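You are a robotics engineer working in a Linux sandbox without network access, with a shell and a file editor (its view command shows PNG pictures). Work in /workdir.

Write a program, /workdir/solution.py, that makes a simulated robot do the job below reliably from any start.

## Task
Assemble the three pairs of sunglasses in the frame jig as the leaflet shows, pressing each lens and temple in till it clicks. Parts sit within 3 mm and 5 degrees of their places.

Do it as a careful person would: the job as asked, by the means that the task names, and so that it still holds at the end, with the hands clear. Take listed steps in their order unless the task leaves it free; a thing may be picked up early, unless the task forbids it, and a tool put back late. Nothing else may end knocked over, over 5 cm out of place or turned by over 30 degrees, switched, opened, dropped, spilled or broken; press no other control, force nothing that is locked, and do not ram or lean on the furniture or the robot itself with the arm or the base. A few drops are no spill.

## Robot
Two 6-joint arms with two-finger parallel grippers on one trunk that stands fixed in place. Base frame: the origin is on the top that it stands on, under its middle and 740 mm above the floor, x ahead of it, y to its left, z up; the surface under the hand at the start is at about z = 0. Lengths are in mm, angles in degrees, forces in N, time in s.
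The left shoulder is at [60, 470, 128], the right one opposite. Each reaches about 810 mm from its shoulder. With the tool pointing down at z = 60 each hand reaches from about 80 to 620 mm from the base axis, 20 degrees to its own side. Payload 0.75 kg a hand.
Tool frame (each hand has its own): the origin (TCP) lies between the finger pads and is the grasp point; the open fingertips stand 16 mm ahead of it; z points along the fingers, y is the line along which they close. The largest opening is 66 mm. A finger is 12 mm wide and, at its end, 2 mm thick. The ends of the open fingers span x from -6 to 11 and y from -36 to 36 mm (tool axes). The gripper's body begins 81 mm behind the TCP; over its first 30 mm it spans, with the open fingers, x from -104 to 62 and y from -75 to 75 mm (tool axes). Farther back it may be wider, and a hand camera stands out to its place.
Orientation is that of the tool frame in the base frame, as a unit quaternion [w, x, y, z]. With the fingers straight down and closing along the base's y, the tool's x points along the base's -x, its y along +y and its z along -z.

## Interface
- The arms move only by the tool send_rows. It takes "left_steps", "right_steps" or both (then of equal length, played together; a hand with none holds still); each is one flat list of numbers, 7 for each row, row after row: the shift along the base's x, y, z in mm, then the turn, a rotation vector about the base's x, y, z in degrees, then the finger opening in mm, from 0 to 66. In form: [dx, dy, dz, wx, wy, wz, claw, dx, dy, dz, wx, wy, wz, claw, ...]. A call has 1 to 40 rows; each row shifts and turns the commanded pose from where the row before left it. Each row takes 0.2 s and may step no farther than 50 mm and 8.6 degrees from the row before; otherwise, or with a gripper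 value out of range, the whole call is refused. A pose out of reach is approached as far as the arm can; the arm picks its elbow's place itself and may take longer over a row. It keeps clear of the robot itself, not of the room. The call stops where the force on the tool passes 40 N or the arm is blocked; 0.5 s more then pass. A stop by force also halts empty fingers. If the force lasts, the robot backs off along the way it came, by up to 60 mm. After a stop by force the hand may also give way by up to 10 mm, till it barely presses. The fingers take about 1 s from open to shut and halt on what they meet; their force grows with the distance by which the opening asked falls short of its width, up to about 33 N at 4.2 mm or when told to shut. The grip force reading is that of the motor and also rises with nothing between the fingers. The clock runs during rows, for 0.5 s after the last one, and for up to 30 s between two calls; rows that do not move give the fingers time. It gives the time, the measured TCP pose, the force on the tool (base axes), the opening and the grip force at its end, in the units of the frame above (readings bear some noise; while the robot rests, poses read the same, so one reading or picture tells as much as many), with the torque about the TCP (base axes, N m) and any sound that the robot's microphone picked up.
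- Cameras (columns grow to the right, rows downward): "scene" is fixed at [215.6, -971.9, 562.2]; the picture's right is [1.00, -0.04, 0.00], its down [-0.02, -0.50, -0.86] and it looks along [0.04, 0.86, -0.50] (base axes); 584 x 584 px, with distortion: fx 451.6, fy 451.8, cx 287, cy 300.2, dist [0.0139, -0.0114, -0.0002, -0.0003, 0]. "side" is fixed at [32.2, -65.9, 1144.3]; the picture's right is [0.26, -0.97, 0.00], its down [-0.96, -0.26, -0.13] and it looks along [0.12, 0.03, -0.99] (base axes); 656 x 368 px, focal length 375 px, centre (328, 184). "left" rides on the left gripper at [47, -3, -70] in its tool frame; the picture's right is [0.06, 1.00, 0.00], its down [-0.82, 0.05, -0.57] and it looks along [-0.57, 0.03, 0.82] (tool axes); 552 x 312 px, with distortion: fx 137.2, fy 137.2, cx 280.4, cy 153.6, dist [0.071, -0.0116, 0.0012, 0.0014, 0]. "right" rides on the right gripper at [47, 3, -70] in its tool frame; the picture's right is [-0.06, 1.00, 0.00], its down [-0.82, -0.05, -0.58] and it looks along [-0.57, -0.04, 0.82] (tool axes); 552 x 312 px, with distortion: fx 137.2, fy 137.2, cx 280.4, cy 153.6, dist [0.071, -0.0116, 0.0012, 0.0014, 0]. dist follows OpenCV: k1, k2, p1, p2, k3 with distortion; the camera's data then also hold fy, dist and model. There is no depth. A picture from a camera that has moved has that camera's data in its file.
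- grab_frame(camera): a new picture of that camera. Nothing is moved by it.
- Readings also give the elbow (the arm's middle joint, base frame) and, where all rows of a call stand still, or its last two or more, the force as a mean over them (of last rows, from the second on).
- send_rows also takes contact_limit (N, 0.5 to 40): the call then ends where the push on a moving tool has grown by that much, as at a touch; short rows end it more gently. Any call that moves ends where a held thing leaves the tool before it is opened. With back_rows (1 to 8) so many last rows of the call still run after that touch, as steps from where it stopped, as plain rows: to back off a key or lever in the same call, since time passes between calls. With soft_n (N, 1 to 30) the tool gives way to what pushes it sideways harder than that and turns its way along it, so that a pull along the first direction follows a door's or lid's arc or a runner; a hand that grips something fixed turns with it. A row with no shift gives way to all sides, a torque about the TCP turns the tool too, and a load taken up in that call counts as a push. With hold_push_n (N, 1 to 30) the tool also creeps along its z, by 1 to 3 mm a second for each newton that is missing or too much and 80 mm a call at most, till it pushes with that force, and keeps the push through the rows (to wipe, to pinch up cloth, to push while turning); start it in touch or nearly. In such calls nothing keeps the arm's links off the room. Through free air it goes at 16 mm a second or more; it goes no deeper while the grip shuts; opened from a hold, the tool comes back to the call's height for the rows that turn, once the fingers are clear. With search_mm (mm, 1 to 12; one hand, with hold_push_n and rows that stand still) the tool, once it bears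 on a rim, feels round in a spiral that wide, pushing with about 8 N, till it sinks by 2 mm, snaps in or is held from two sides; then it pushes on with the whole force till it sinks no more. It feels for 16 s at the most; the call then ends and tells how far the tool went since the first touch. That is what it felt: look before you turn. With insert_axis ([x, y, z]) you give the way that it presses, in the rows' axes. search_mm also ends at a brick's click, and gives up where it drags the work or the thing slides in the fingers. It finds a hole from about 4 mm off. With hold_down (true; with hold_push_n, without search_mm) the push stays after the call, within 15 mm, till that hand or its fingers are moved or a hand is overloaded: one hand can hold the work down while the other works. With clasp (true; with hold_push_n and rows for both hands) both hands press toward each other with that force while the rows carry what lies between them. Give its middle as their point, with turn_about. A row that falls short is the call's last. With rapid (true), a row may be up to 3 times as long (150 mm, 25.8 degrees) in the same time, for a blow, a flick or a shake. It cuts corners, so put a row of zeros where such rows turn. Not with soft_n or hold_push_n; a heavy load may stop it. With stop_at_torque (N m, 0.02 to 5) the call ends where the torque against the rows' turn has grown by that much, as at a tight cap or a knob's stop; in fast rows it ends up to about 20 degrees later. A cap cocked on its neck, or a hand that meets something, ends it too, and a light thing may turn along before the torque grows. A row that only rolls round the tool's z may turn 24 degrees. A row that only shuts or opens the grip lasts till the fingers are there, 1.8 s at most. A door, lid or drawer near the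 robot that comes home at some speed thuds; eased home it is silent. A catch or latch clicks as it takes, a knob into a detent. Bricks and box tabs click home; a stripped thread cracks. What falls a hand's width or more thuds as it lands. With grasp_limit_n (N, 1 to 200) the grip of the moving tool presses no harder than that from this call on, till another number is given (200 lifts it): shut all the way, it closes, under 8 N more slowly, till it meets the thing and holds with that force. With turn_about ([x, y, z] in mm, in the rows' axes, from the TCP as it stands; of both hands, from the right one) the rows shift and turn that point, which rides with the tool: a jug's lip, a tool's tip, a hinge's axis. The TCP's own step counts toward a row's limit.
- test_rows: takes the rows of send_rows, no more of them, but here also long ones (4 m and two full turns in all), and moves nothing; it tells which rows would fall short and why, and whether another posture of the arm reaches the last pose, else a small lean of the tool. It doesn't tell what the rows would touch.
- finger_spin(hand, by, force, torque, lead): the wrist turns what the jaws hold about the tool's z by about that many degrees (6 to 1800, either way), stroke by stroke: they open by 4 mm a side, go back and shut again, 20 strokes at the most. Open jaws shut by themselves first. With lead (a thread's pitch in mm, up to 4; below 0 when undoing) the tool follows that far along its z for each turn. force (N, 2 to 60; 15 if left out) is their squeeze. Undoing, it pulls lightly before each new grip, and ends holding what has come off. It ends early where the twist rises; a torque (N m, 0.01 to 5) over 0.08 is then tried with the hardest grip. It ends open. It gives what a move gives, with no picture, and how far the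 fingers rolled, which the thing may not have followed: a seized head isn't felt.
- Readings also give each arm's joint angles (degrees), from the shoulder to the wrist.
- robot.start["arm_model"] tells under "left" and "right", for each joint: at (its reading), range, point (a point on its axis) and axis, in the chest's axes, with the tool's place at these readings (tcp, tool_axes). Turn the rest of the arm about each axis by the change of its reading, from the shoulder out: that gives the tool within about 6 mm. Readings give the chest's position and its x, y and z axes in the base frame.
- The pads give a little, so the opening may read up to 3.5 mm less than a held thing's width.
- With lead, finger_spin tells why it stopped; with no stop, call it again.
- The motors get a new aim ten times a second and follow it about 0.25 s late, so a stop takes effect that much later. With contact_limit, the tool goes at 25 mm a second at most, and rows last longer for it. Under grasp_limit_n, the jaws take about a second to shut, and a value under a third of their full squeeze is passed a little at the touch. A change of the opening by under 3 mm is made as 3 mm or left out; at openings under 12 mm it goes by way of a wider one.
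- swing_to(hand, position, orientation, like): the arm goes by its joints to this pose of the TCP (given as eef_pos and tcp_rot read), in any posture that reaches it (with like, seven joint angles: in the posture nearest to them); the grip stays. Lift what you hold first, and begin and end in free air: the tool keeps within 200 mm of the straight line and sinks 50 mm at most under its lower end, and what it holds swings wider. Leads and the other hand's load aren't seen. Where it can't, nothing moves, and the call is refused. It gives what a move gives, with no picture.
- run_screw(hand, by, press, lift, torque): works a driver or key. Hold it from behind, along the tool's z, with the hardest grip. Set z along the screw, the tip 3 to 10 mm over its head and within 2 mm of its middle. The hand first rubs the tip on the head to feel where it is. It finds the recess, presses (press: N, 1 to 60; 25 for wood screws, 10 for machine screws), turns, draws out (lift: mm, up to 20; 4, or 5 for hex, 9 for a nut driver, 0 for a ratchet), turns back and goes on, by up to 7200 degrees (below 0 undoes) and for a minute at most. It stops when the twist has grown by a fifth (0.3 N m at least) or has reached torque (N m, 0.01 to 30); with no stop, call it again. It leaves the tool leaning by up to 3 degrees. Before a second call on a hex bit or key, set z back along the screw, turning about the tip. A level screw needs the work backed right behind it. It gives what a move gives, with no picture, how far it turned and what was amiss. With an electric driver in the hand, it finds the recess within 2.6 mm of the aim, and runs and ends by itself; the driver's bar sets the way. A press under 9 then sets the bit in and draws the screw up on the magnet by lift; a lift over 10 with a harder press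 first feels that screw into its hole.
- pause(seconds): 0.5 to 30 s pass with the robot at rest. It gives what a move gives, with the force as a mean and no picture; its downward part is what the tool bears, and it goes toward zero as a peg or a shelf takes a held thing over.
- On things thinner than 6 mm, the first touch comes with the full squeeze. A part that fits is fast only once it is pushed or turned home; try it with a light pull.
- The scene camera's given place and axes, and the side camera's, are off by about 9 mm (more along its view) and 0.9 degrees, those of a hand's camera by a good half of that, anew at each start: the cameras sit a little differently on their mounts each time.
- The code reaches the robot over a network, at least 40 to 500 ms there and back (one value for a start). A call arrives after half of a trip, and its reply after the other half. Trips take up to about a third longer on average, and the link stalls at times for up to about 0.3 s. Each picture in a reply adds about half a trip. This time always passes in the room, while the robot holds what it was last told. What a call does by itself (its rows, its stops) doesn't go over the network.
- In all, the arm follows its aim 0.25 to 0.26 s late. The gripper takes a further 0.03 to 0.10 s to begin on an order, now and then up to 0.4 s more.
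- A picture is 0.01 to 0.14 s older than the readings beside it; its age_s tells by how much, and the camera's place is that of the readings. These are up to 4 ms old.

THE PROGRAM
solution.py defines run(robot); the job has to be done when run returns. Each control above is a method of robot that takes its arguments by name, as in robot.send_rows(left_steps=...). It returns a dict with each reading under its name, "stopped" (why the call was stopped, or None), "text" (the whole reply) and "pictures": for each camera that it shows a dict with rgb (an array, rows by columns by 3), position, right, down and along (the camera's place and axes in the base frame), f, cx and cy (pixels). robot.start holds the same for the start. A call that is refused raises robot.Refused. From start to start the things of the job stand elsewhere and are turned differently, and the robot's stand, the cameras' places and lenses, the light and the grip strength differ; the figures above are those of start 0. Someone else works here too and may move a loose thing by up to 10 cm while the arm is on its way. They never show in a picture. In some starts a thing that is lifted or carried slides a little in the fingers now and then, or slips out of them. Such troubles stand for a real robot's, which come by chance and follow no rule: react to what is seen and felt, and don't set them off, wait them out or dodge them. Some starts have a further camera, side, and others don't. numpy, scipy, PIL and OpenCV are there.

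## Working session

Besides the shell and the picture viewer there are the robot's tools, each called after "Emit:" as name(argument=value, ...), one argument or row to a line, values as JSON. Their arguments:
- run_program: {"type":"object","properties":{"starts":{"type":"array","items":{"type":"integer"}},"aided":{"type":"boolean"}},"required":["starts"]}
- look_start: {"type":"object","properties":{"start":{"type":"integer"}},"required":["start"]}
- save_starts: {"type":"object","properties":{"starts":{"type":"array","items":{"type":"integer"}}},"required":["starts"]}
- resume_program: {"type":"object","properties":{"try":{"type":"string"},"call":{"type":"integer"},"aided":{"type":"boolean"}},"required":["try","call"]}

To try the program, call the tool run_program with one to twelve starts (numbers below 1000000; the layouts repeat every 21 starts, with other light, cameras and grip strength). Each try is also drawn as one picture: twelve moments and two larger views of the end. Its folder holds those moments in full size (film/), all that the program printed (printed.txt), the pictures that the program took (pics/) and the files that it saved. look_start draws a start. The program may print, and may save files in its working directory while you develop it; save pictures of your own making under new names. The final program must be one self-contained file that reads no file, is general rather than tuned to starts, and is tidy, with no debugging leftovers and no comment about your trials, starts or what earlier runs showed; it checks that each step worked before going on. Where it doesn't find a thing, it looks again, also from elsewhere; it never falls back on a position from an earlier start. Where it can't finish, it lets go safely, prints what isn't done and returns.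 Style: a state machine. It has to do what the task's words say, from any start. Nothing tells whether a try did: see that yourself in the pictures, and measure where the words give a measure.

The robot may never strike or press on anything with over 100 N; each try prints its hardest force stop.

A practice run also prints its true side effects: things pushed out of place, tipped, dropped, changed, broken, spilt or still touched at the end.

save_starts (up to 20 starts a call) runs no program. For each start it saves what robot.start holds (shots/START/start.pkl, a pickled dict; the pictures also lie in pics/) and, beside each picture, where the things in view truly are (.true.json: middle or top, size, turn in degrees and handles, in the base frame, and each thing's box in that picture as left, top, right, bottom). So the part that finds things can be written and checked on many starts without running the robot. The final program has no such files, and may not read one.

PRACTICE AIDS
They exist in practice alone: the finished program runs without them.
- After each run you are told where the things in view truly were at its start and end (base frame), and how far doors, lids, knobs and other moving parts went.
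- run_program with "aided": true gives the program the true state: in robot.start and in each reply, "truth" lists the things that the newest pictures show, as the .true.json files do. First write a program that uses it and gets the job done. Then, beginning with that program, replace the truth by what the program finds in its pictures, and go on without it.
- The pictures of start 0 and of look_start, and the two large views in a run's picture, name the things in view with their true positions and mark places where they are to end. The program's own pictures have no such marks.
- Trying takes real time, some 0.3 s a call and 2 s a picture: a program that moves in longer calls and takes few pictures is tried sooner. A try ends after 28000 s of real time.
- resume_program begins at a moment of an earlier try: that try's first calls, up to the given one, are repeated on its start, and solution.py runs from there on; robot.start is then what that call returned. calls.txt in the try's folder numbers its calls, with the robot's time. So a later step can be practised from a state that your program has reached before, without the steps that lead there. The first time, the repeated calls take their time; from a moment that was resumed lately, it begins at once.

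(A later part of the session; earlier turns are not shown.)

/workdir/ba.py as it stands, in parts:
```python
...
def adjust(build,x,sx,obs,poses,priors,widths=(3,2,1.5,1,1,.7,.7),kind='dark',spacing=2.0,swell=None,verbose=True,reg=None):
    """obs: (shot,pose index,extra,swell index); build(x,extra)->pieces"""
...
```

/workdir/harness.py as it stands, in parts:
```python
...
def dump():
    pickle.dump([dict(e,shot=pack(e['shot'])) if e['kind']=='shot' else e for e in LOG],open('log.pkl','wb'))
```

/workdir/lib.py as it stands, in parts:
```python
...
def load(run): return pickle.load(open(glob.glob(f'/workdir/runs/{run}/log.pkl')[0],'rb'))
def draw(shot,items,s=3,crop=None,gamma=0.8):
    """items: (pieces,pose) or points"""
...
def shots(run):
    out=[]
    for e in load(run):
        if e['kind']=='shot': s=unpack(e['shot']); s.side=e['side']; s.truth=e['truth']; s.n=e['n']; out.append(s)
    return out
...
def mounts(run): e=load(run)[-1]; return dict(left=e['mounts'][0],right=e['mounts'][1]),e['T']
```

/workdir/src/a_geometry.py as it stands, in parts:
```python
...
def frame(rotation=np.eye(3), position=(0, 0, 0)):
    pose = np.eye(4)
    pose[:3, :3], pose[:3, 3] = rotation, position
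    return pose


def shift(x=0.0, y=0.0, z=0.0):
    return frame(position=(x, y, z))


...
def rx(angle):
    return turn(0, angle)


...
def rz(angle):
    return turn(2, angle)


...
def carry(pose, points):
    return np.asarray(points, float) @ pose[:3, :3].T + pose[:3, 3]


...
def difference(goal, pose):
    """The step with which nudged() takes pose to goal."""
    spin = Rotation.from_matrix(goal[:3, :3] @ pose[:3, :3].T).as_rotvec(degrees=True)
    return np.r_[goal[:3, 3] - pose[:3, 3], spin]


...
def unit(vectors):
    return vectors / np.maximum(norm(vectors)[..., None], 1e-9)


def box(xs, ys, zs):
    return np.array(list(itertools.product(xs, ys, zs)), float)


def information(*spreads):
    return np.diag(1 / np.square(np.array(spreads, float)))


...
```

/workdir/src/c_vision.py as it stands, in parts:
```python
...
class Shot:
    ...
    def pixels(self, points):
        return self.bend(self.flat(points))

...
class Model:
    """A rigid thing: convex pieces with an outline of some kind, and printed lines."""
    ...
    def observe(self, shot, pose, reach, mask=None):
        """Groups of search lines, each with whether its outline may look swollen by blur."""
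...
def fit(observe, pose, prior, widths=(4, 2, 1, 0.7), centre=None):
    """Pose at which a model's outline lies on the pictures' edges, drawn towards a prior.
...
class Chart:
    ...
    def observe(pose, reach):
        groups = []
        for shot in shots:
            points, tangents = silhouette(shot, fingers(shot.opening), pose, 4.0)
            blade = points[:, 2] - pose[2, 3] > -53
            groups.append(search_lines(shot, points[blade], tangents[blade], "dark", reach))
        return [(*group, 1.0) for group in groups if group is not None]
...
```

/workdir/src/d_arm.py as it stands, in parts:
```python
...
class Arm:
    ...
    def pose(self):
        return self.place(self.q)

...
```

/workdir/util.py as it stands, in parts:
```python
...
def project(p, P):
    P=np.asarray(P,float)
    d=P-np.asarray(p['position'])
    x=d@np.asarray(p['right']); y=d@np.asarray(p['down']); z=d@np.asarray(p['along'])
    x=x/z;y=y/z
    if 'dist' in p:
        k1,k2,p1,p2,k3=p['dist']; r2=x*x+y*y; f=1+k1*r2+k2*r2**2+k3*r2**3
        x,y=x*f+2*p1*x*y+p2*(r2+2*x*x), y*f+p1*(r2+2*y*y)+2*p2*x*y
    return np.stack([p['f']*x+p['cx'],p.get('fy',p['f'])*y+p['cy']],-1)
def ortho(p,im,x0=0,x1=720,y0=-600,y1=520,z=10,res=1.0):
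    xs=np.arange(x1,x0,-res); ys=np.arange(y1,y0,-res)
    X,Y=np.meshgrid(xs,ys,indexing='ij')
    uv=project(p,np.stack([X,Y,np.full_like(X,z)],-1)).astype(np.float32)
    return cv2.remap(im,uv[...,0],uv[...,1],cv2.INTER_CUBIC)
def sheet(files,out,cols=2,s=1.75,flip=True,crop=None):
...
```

View /workdir/v/a.png

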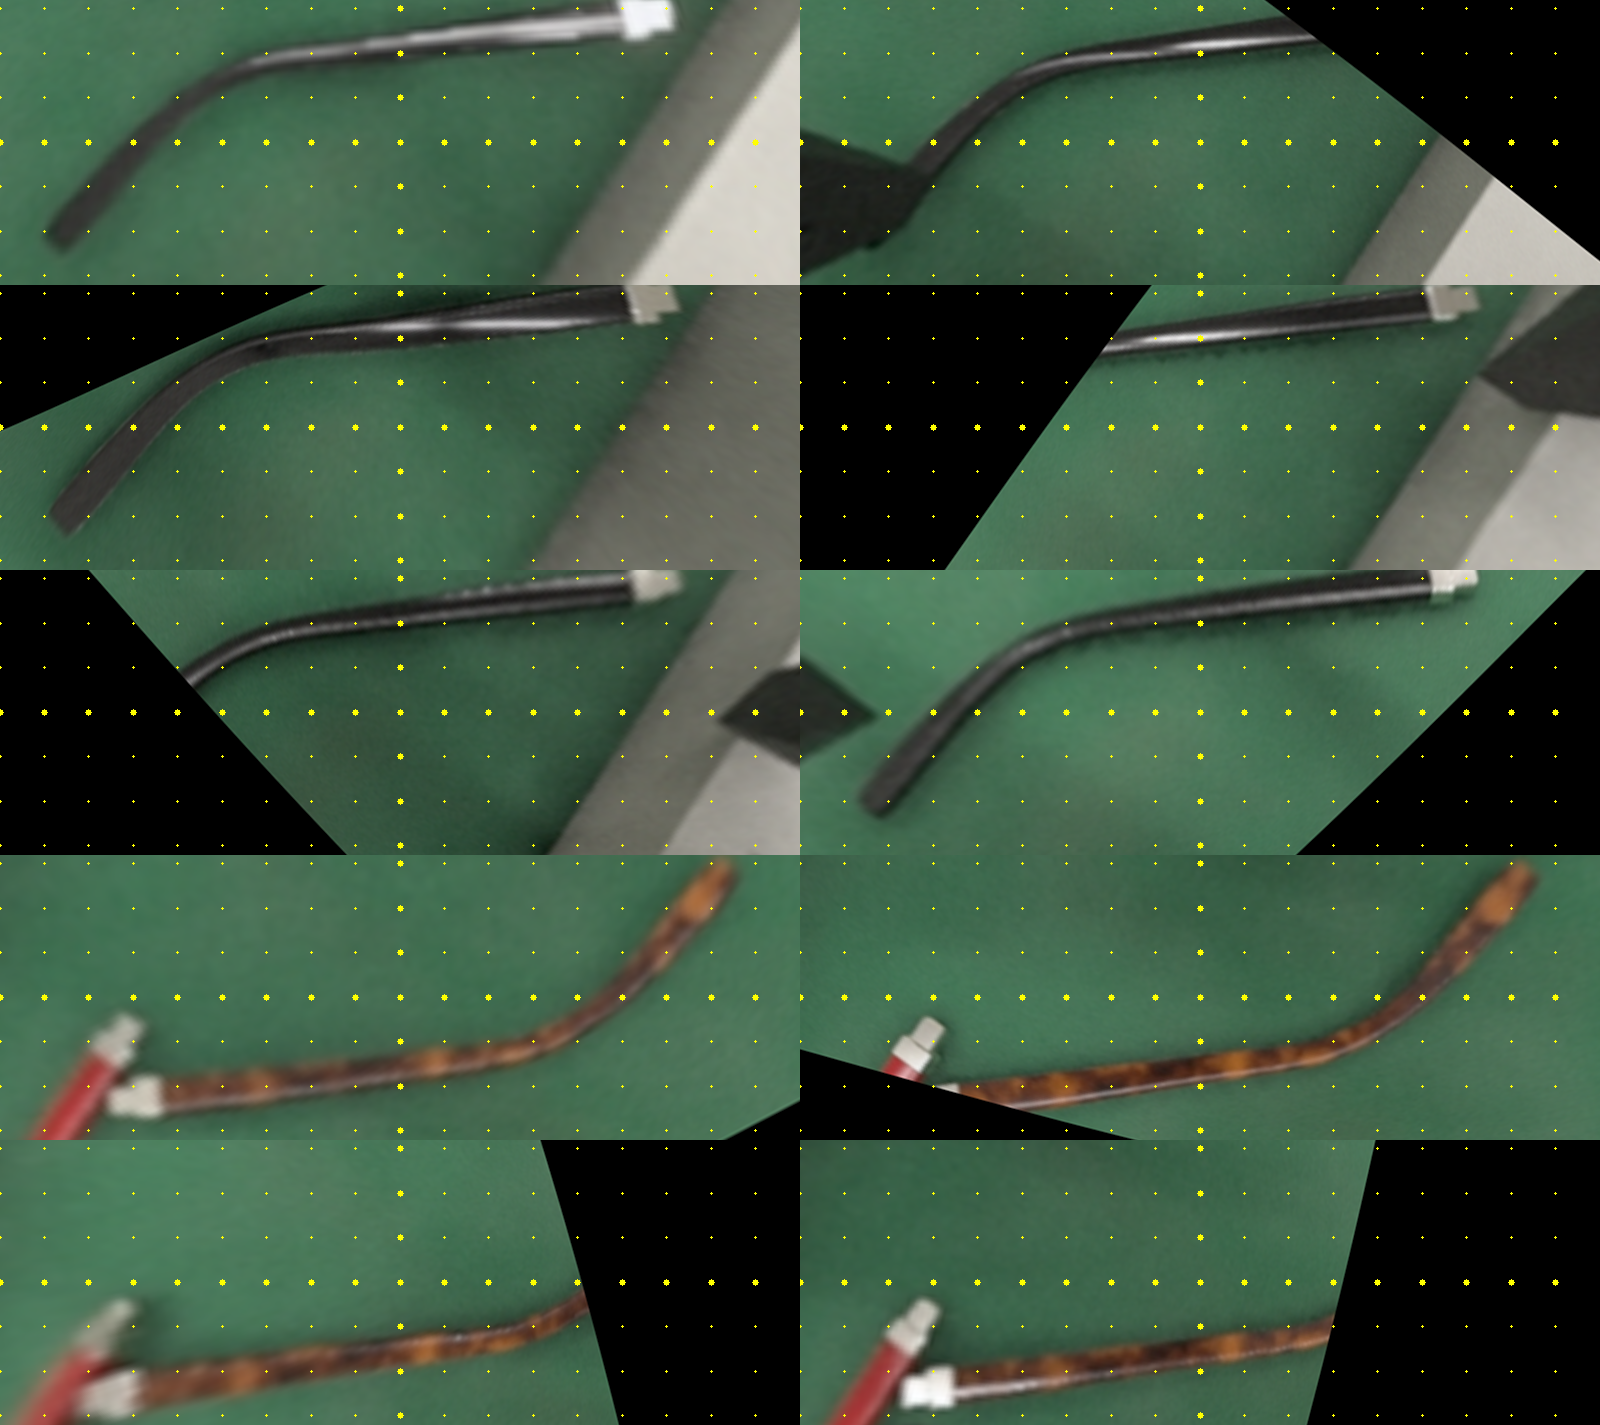

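```bash
cd /workdir; cat > m_temple.py <<'E'
from ba import *
K0=np.array([(0,0,12,4.1,2),(0,0,35,3.8,2),(0,0,60,3.2,2),(0,0.5,82,2.6,2),(-.6,1.3,94,2.5,2),(-3.5,2.3,105,2.5,2),(-9,3.4,113.5,2.7,2),(-15,4.6,120,3,2),(-25,7,132.5,3.4,2),(-34.4,9.5,144,3.3,2)])
def build(x,hand=1):
    k=x[:50].reshape(10,5); c=k[:,:3]; t=unit(np.gradient(c*[1,0,1],axis=0)); w=t[:,::-1]*[1,0,-1]
    ca,cb=x[50:52]
    sec=[(1,cb),(ca,1),(-ca,1),(-1,cb),(-1,-cb),(-ca,-1),(ca,-1),(1,-cb)]
    loops=np.stack([c+w*(u*k[:,3:4])+np.array([0,1,0])*(v*k[:,4:5]) for u,v in sec],1)
    pa,pb,pl,ka,kb,kl=x[52:58]
    pcs=[box((-pa,pa),(-pb,pb),(0,pl)),box((-ka,ka),(-kb,kb),(pl,kl))]+[np.r_[a,b] for a,b in zip(loops,loops[1:])]
    return [p*[1,hand,1] for p in pcs]
x0=np.r_[K0.ravel(),.7,.45,3,1.5,6,4.4,2.4,12]
sx=np.r_[np.array([(.05,.05,.3,.6,.6)]+[(.05,1,.01,.6,.6)]*2+[(1.5,2,.01,.6,.6)]*6+[(1.5,3,1.5,.6,.6)]).ravel(),.15,.15,np.full(6,.7)]
def lie(p,head,left=1): return shift(*p)@rz(head)@frame(np.array([(0,-left,0),(0,0,-left),(1,0,0)]).T)
if __name__=='__main__':
    obs=[];poses=[]
    S=shots('010_start6'); M,T=mounts('010_start6')
    for k,(name,ids,p,head) in enumerate((('black right-hand plug-in temple',range(38,49),(62,28,2.5),186.3),('brown left-hand plug-in temple',range(49,56),(-66,-23,2.5),7))):
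        t=T[name]; F=M['right']@shift(*t['centre'][:2],0)@rz(t['yaw']-90)@lie(p,head); sh=[S[i] for i in ids]
        res=[]
        for hand in (1,-1):
            m=Model(build(x0,hand))
            f=max((fit(lambda P,r:[g for s in sh for g in m.observe(s,P,r)],F@shift(0,-dz,0)@rz(a)@rx(b),information(4,4,4,10,10,10),(5,3,2,1,.7)) for dz,a,b in ((0,0,0),(3,15,0),(3,-15,0),(3,0,3))),key=lambda f:f.score)
            print(name,hand,f.score,difference(f.pose,F)); res.append((f.score,hand,f.pose))
        _,hand,P=max(res,key=lambda r:r[0])
        for s in sh: obs.append((s,len(poses),hand,k)); poses.append(P)
    x,P,sd=adjust(build,x0,sx,obs,poses,[information(.6,.6,.6,.25,.25,.25)]*len(poses),widths=(2,1.5,1,1),swell=.1)
    for it in range(3):
        for k in (0,1):
            ii=[i for i,o in enumerate(obs) if o[3]==k]; m=Model(build(x,obs[ii[0]][2]))
            f=fit(lambda Q,r:[g for i in ii for g in m.observe(obs[i][0],Q,r)],poses[ii[0]],information(4,4,4,10,10,10),(2,1,.7)); print(f.score,f.pose[:3,:3].T.round(3).tolist(),f.pose[:3,3])
            for i in ii: poses[i]=f.pose
        x,P,sd=adjust(build,x,sx,obs,poses,[information(.6,.6,.6,.25,.25,.25)]*len(poses),widths=(1,.7,.5),swell=.1,verbose=it==2)
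    print(x[:50].reshape(10,5),x[50:],'\n',sd[50:]); print(np.array([difference(a,b) for a,b in zip(P,poses)]))
    pickle.dump((x,P),open('temple.pkl','wb'))
    c=np.concatenate(build(x)); print(c.min(0),c.max(0))
    sheet([draw(obs[i][0],[(build(x,obs[i][2]),P[i])],s=3)[0:390,440:1240] for i in (3,5,8,9,12,16)],'v/a.png',cols=2,s=1,flip=False)
E
time python m_temple.py
```

```text
black right-hand plug-in temple 1 0.7030245799496905 [-0.42 -1.91  0.19  5.76 -7.89  0.58]
black right-hand plug-in temple -1 0.6944695737331417 [ 0.15 -3.3   2.63 -4.37  8.71  1.28]
brown left-hand plug-in temple 1 0.8626672222918637 [ -1.31  -3.68  -0.27   5.92 -17.62   0.81]
brown left-hand plug-in temple -1 0.8792226298953247 [-1.42 -2.98  0.85 -0.83  8.18  0.93]
2 score 0.981 mad 0.314 swell [-0.18 -0.08]
1.5 score 0.98 mad 0.251 swell [-0.18 -0.08]
1 score 0.971 mad 0.216 swell [-0.19 -0.08]
1 score 0.97 mad 0.219 swell [-0.2 -0.1]
0.7507898898593139 [[-0.751, -0.639, -0.167], [0.132, 0.103, -0.986], [0.647, -0.762, 0.007]] [  38.74 -394.52    3.64]
0.9172661000787983 [[-0.941, -0.311, 0.136], [-0.142, -0.004, -0.99], [0.308, -0.95, -0.041]] [-110.82 -373.4     3.8 ]
0.7688855930002514 [[-0.748, -0.642, -0.167], [0.132, 0.102, -0.986], [0.65, -0.76, 0.008]] [  38.8  -394.93    3.48]
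0.9280950818111393 [[-0.94, -0.313, 0.133], [-0.141, 0.0, -0.99], [0.31, -0.95, -0.044]] [-110.82 -373.6     4.03]
0.7518983662856852 [[-0.748, -0.641, -0.173], [0.135, 0.109, -0.985], [0.65, -0.76, 0.005]] [  38.93 -394.95    3.89]
0.9297589941722697 [[-0.938, -0.314, 0.15], [-0.155, -0.007, -0.988], [0.311, -0.949, -0.042]] [-110.72 -373.96    3.87]
1 score 0.964 mad 0.203 swell [-0.23 -0.11]
0.7 score 0.952 mad 0.19 swell [-0.27 -0.14]
0.5 score 0.93 mad 0.165 swell [-0.31 -0.19]
[[ -0.05   0.27  11.12   4.16   1.16]
 [  0.13   0.16  35.     3.77   1.64]
 [ -0.01   0.12  60.     3.32   1.36]
 [  0.43   1.13  82.     2.78   1.4 ]
 [ -0.46   2.23  94.     2.65   1.35]
 [ -4.11   3.48 105.     2.55   1.44]
 [ -8.91   4.42 113.5    2.87   1.65]
 [-13.84   5.21 120.     3.35   1.51]
 [-24.57   7.05 132.5    3.95   1.69]
 [-32.86   8.94 141.67   3.72   1.89]] [ 0.86  0.25  4.4   0.48  9.27  4.25  0.03 12.13] 
 [0.01 0.05 0.09 0.12 0.24 0.11 0.19 0.7 ]
[[ 0.66 -0.61  0.46 -0.12 -0.16  0.11]
 [ 0.36 -0.79 -0.36  0.08 -0.02  0.12]
 [-0.05 -0.09  0.55  0.01  0.06 -0.13]
 [-0.75 -0.2   1.06 -0.09 -0.12 -0.06]
 [ 0.84  0.7   0.41 -0.04 -0.01 -0.14]
 [-0.16  1.65  0.51  0.11  0.04  0.11]
 [-0.02  1.11  0.64  0.    0.02 -0.  ]
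 [-0.72 -0.51 -0.01  0.11  0.13 -0.05]
 [-1.86  0.18 -0.09 -0.18  0.18 -0.33]
 [ 0.12  0.77  0.53  0.32  0.14  0.1 ]
 [-0.94  0.16  0.2   0.04 -0.02  0.12]
 [ 0.82  0.11  0.14  0.02 -0.   -0.14]
 [-0.04  0.04  0.43 -0.04 -0.07 -0.08]
 [-0.33  0.28  0.19  0.2   0.04 -0.08]
 [ 0.3   0.33  0.37 -0.    0.02 -0.34]
 [-0.08  1.14  0.23 -0.18 -0.04  0.01]
 [ 0.55  0.1  -0.08 -0.02 -0.01 -0.07]
 [-0.78  1.24  0.21 -0.01  0.05 -0.04]]
[-35.62  -1.47   0.  ] [  4.4   10.83 144.17]
real	0m3.225s
user	0m2.691s
sys	0m0.219s
```

View /workdir/v/a.png

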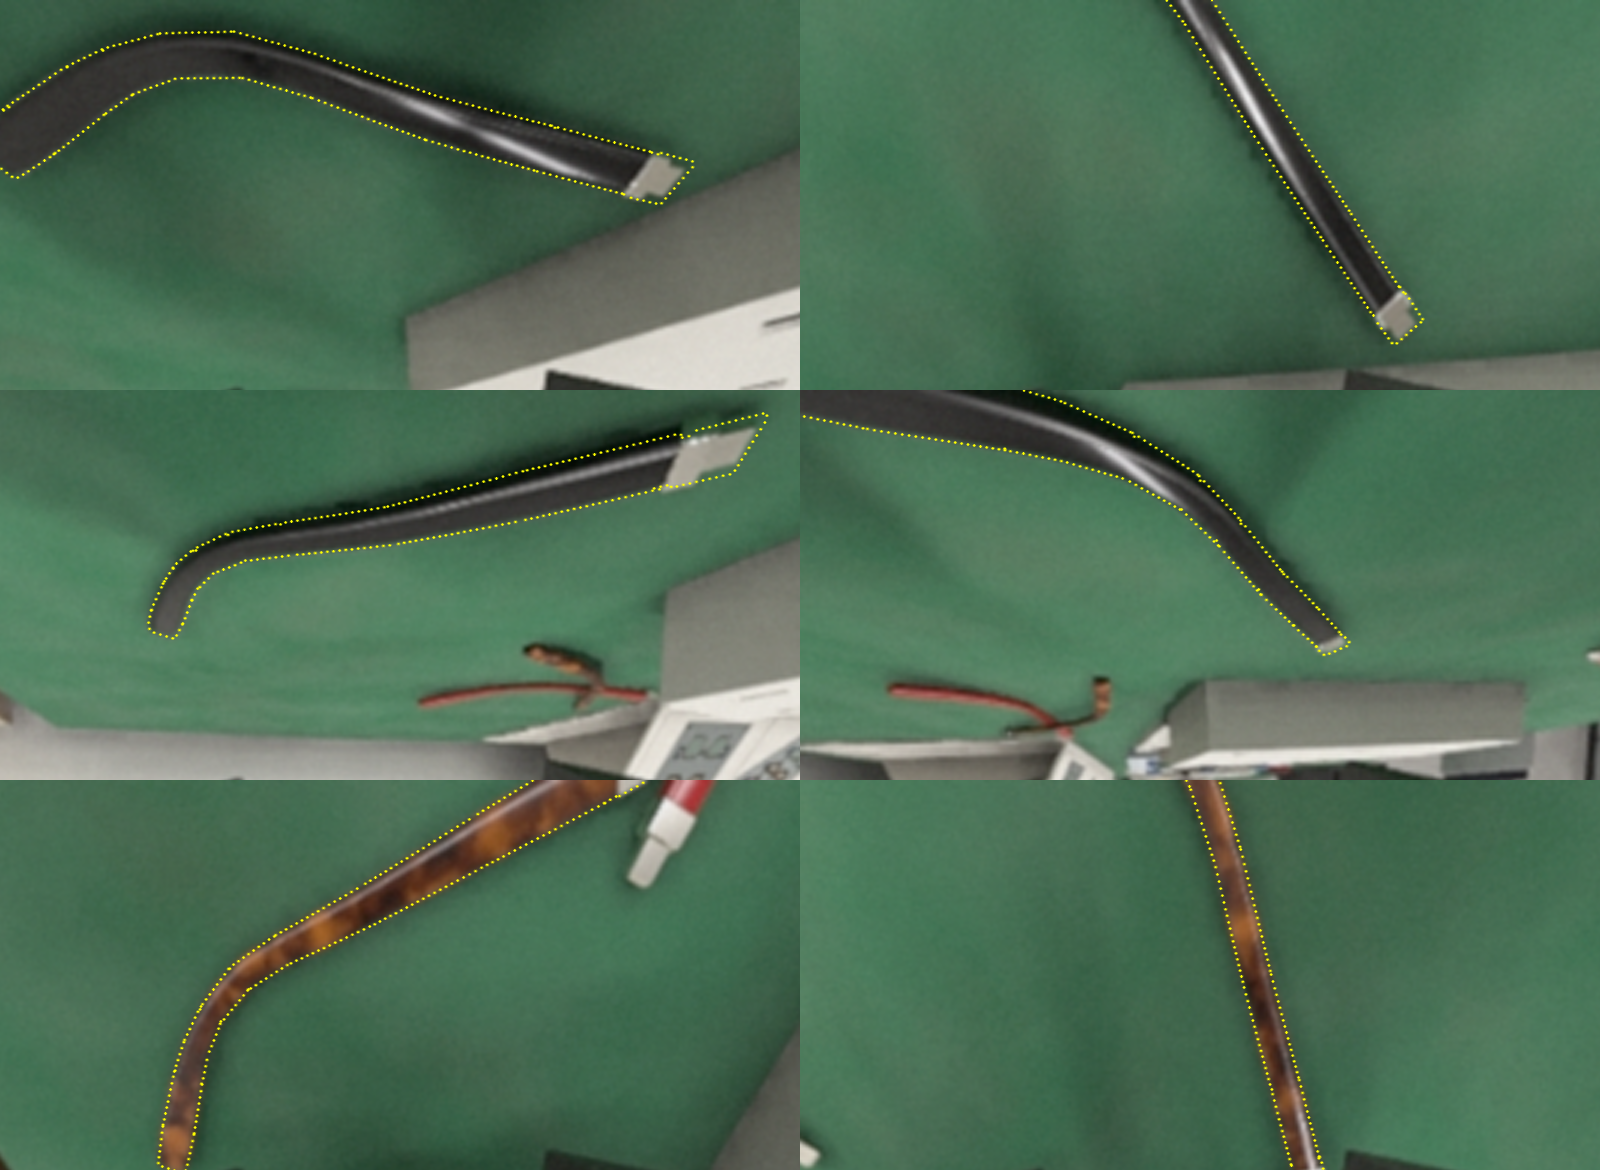

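```bash
cd /workdir; cat > t10.py <<'E'
from m_temple import *
x,P=pickle.load(open('temple.pkl','rb')); S=shots('010_start6'); ims=[]
for i,p in zip(list(range(38,49))+list(range(49,56)),P):
    c=S[i].pixels(carry(p,(0,0,10)))
    if 8<c[1]<300 and i not in (38,49):
        im=draw(S[i],[],s=8); im=cv2.getRectSubPix(im,(400,320),(float(c[0]*8),float(c[1]*8))); cv2.putText(im,str(i),(5,25),0,1,(0,255,255),2); ims.append(im)
sheet(ims,'v/a.png',cols=4,s=1,flip=False)
E
python t10.py
```

```text
(no output)
```

View /workdir/v/a.png

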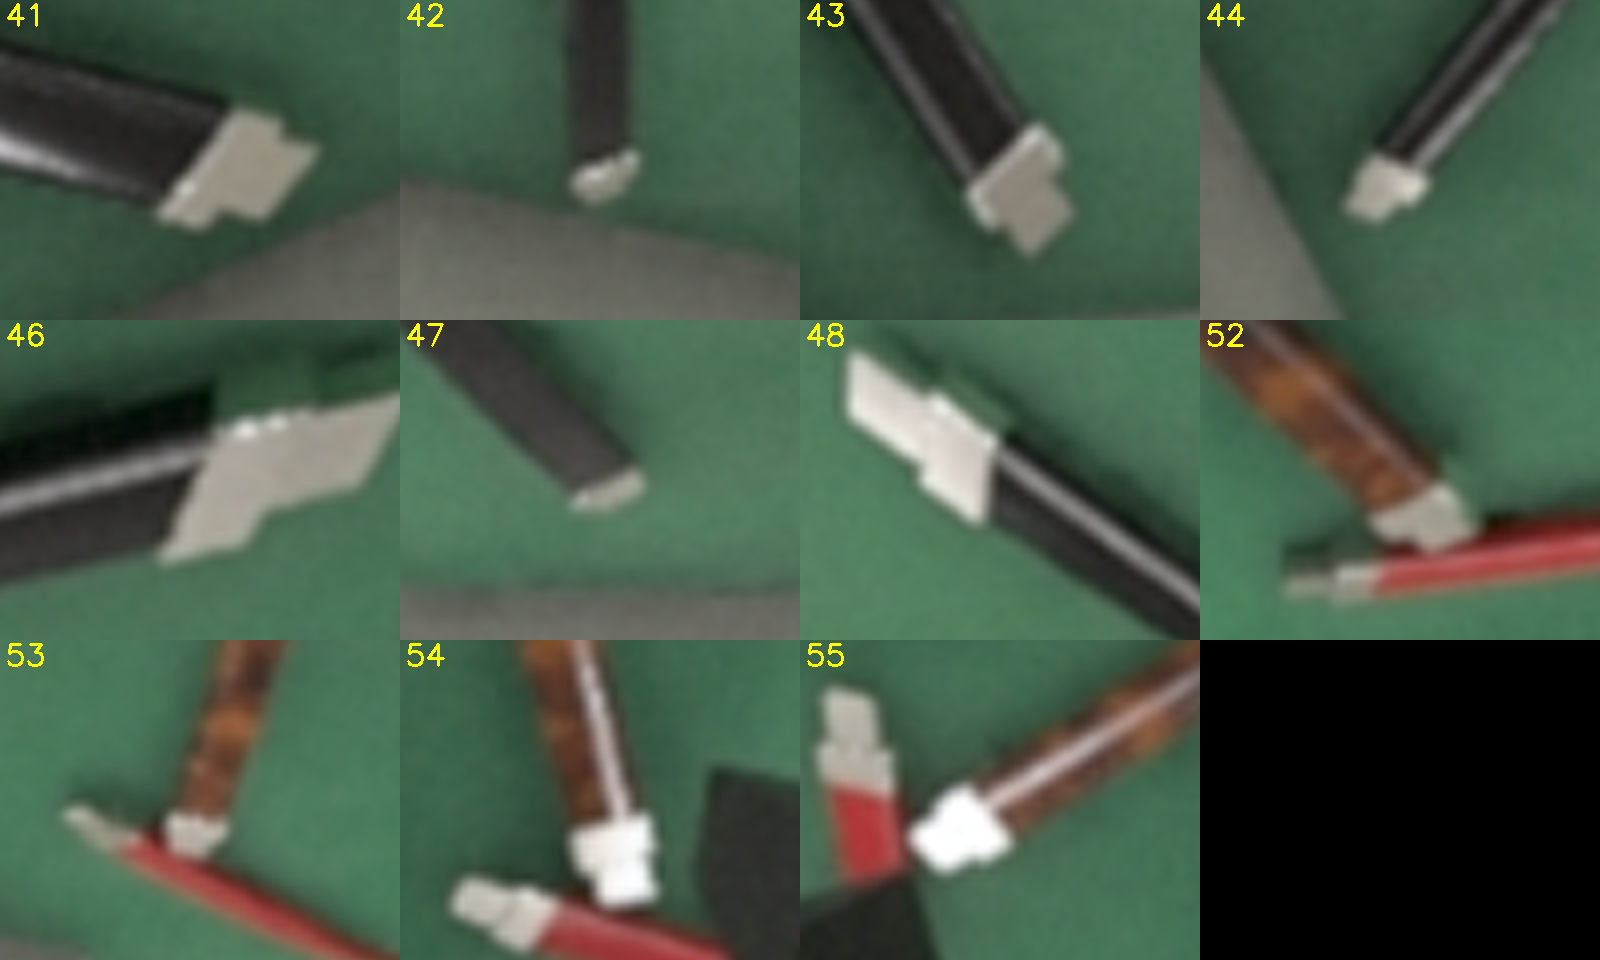

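```bash
cd /workdir
cat > t11.py <<'E'
from util import *
import os
ims=[]
for k in range(21):
    f=[j for j in (k,k+21) if os.path.exists(f'shots/{j}/pics/000_side.png')]
    if not f: print('no side',k); continue
    p=json.load(open(f'shots/{f[0]}/pics/000_side.json')); p=p if 'position' in p else p['camera']
    im=ortho(p,cv2.imread(f'shots/{f[0]}/pics/000_side.png'),x0=0,x1=720,y0=-620,y1=480,z=5,res=2.8)
    for x in range(100,701,100):
        for y in range(-600,401,100): cv2.circle(im,(int((480-y)/2.8),int((720-x)/2.8)),2 if x==500 else 1,(0,255,255) if x!=500 else (0,0,255),-1)
    cv2.putText(im,str(k),(5,20),0,.7,(0,255,255),2); ims.append(im)
sheet(ims,'v/a.png',cols=4,s=1,flip=False)
E
python t11.py
```

```text
(no output)
```

View /workdir/v/a.png

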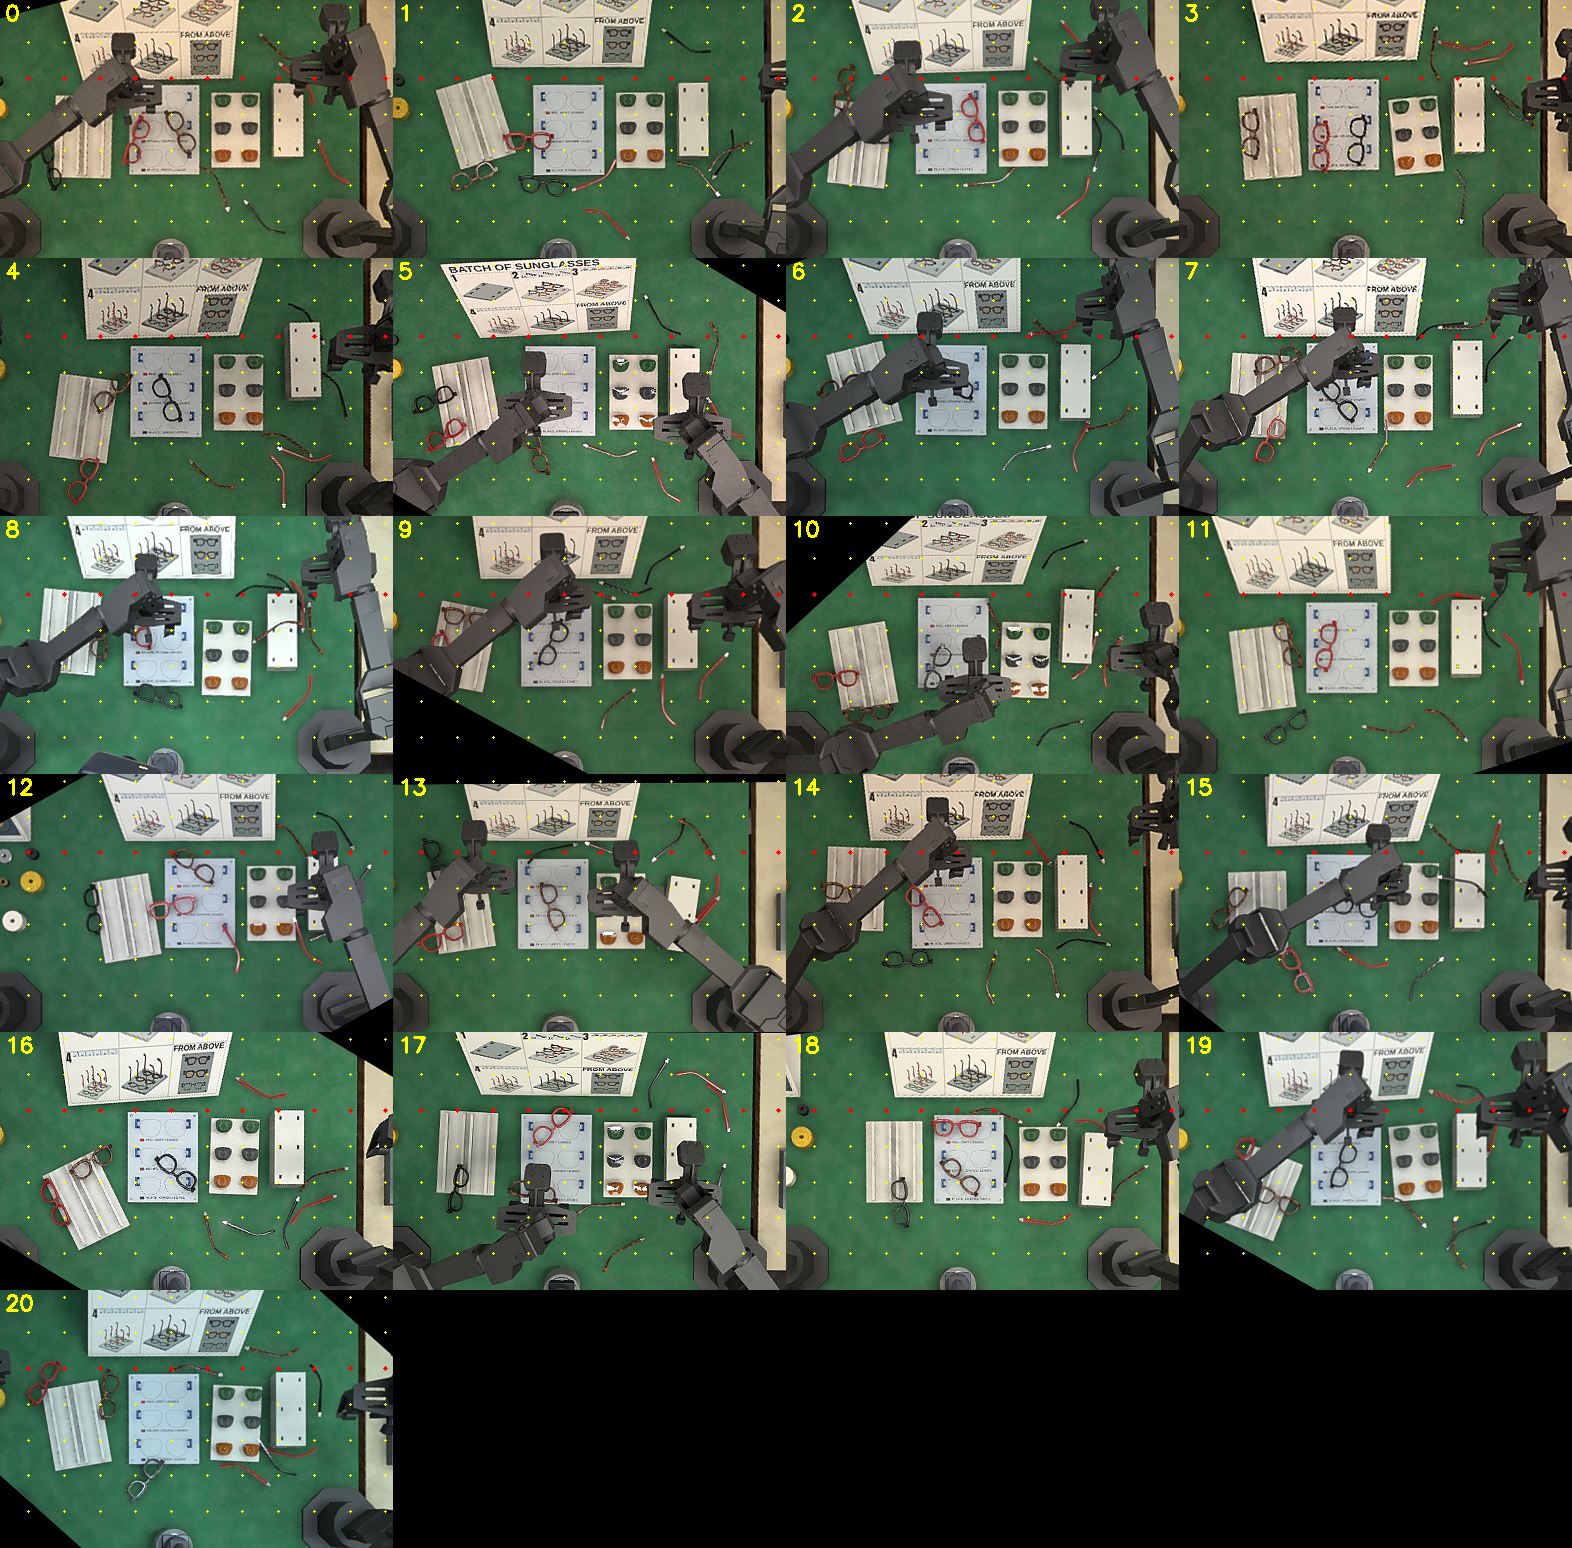

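```bash
cd /workdir; ls; wc -l src/*.py *.py
```

```text
G.pkl
__pycache__
al_005_start20.pkl
al_005_start5.pkl
ba.py
cal.pkl
dev.py
fing.pkl
fing1.py
fing2.py
fing3.py
fing4.py
fing80.pkl
fingx.pkl
front.pkl
geo.py
harness.py
jig3.py
jigmap.pkl
jigmap.py
jigmap2.py
kin1.py
lib.py
m_front.py
m_temple.py
mk.py
p1.py
p2.py
p3.py
p4.py
p_common.py
pics
runs
shots
solution.py
src
start0
t1.py
t10.py
t11.py
t2.py
t3.py
t4.py
t5.py
t6.py
t7.py
t8.py
t9.py
temple.pkl
util.py
v
views.pkl
   134 src/a_geometry.py
    42 src/b_models.py
   282 src/c_vision.py
   123 src/d_arm.py
    40 src/e_calibration.py
    37 ba.py
    30 dev.py
    18 fing1.py
    22 fing2.py
    34 fing3.py
    33 fing4.py
    58 geo.py
    25 harness.py
    44 jig3.py
    72 jigmap.py
    48 jigmap2.py
    40 kin1.py
    40 lib.py
    33 m_front.py
    36 m_temple.py
     7 mk.py
    24 p1.py
    14 p2.py
    35 p3.py
    16 p4.py
    19 p_common.py
   674 solution.py
    20 t1.py
     7 t10.py
    12 t11.py
    33 t2.py
     5 t3.py
    17 t4.py
    18 t5.py
    10 t6.py
    38 t7.py
     8 t8.py
     4 t9.py
    47 util.py
  2199 total
```

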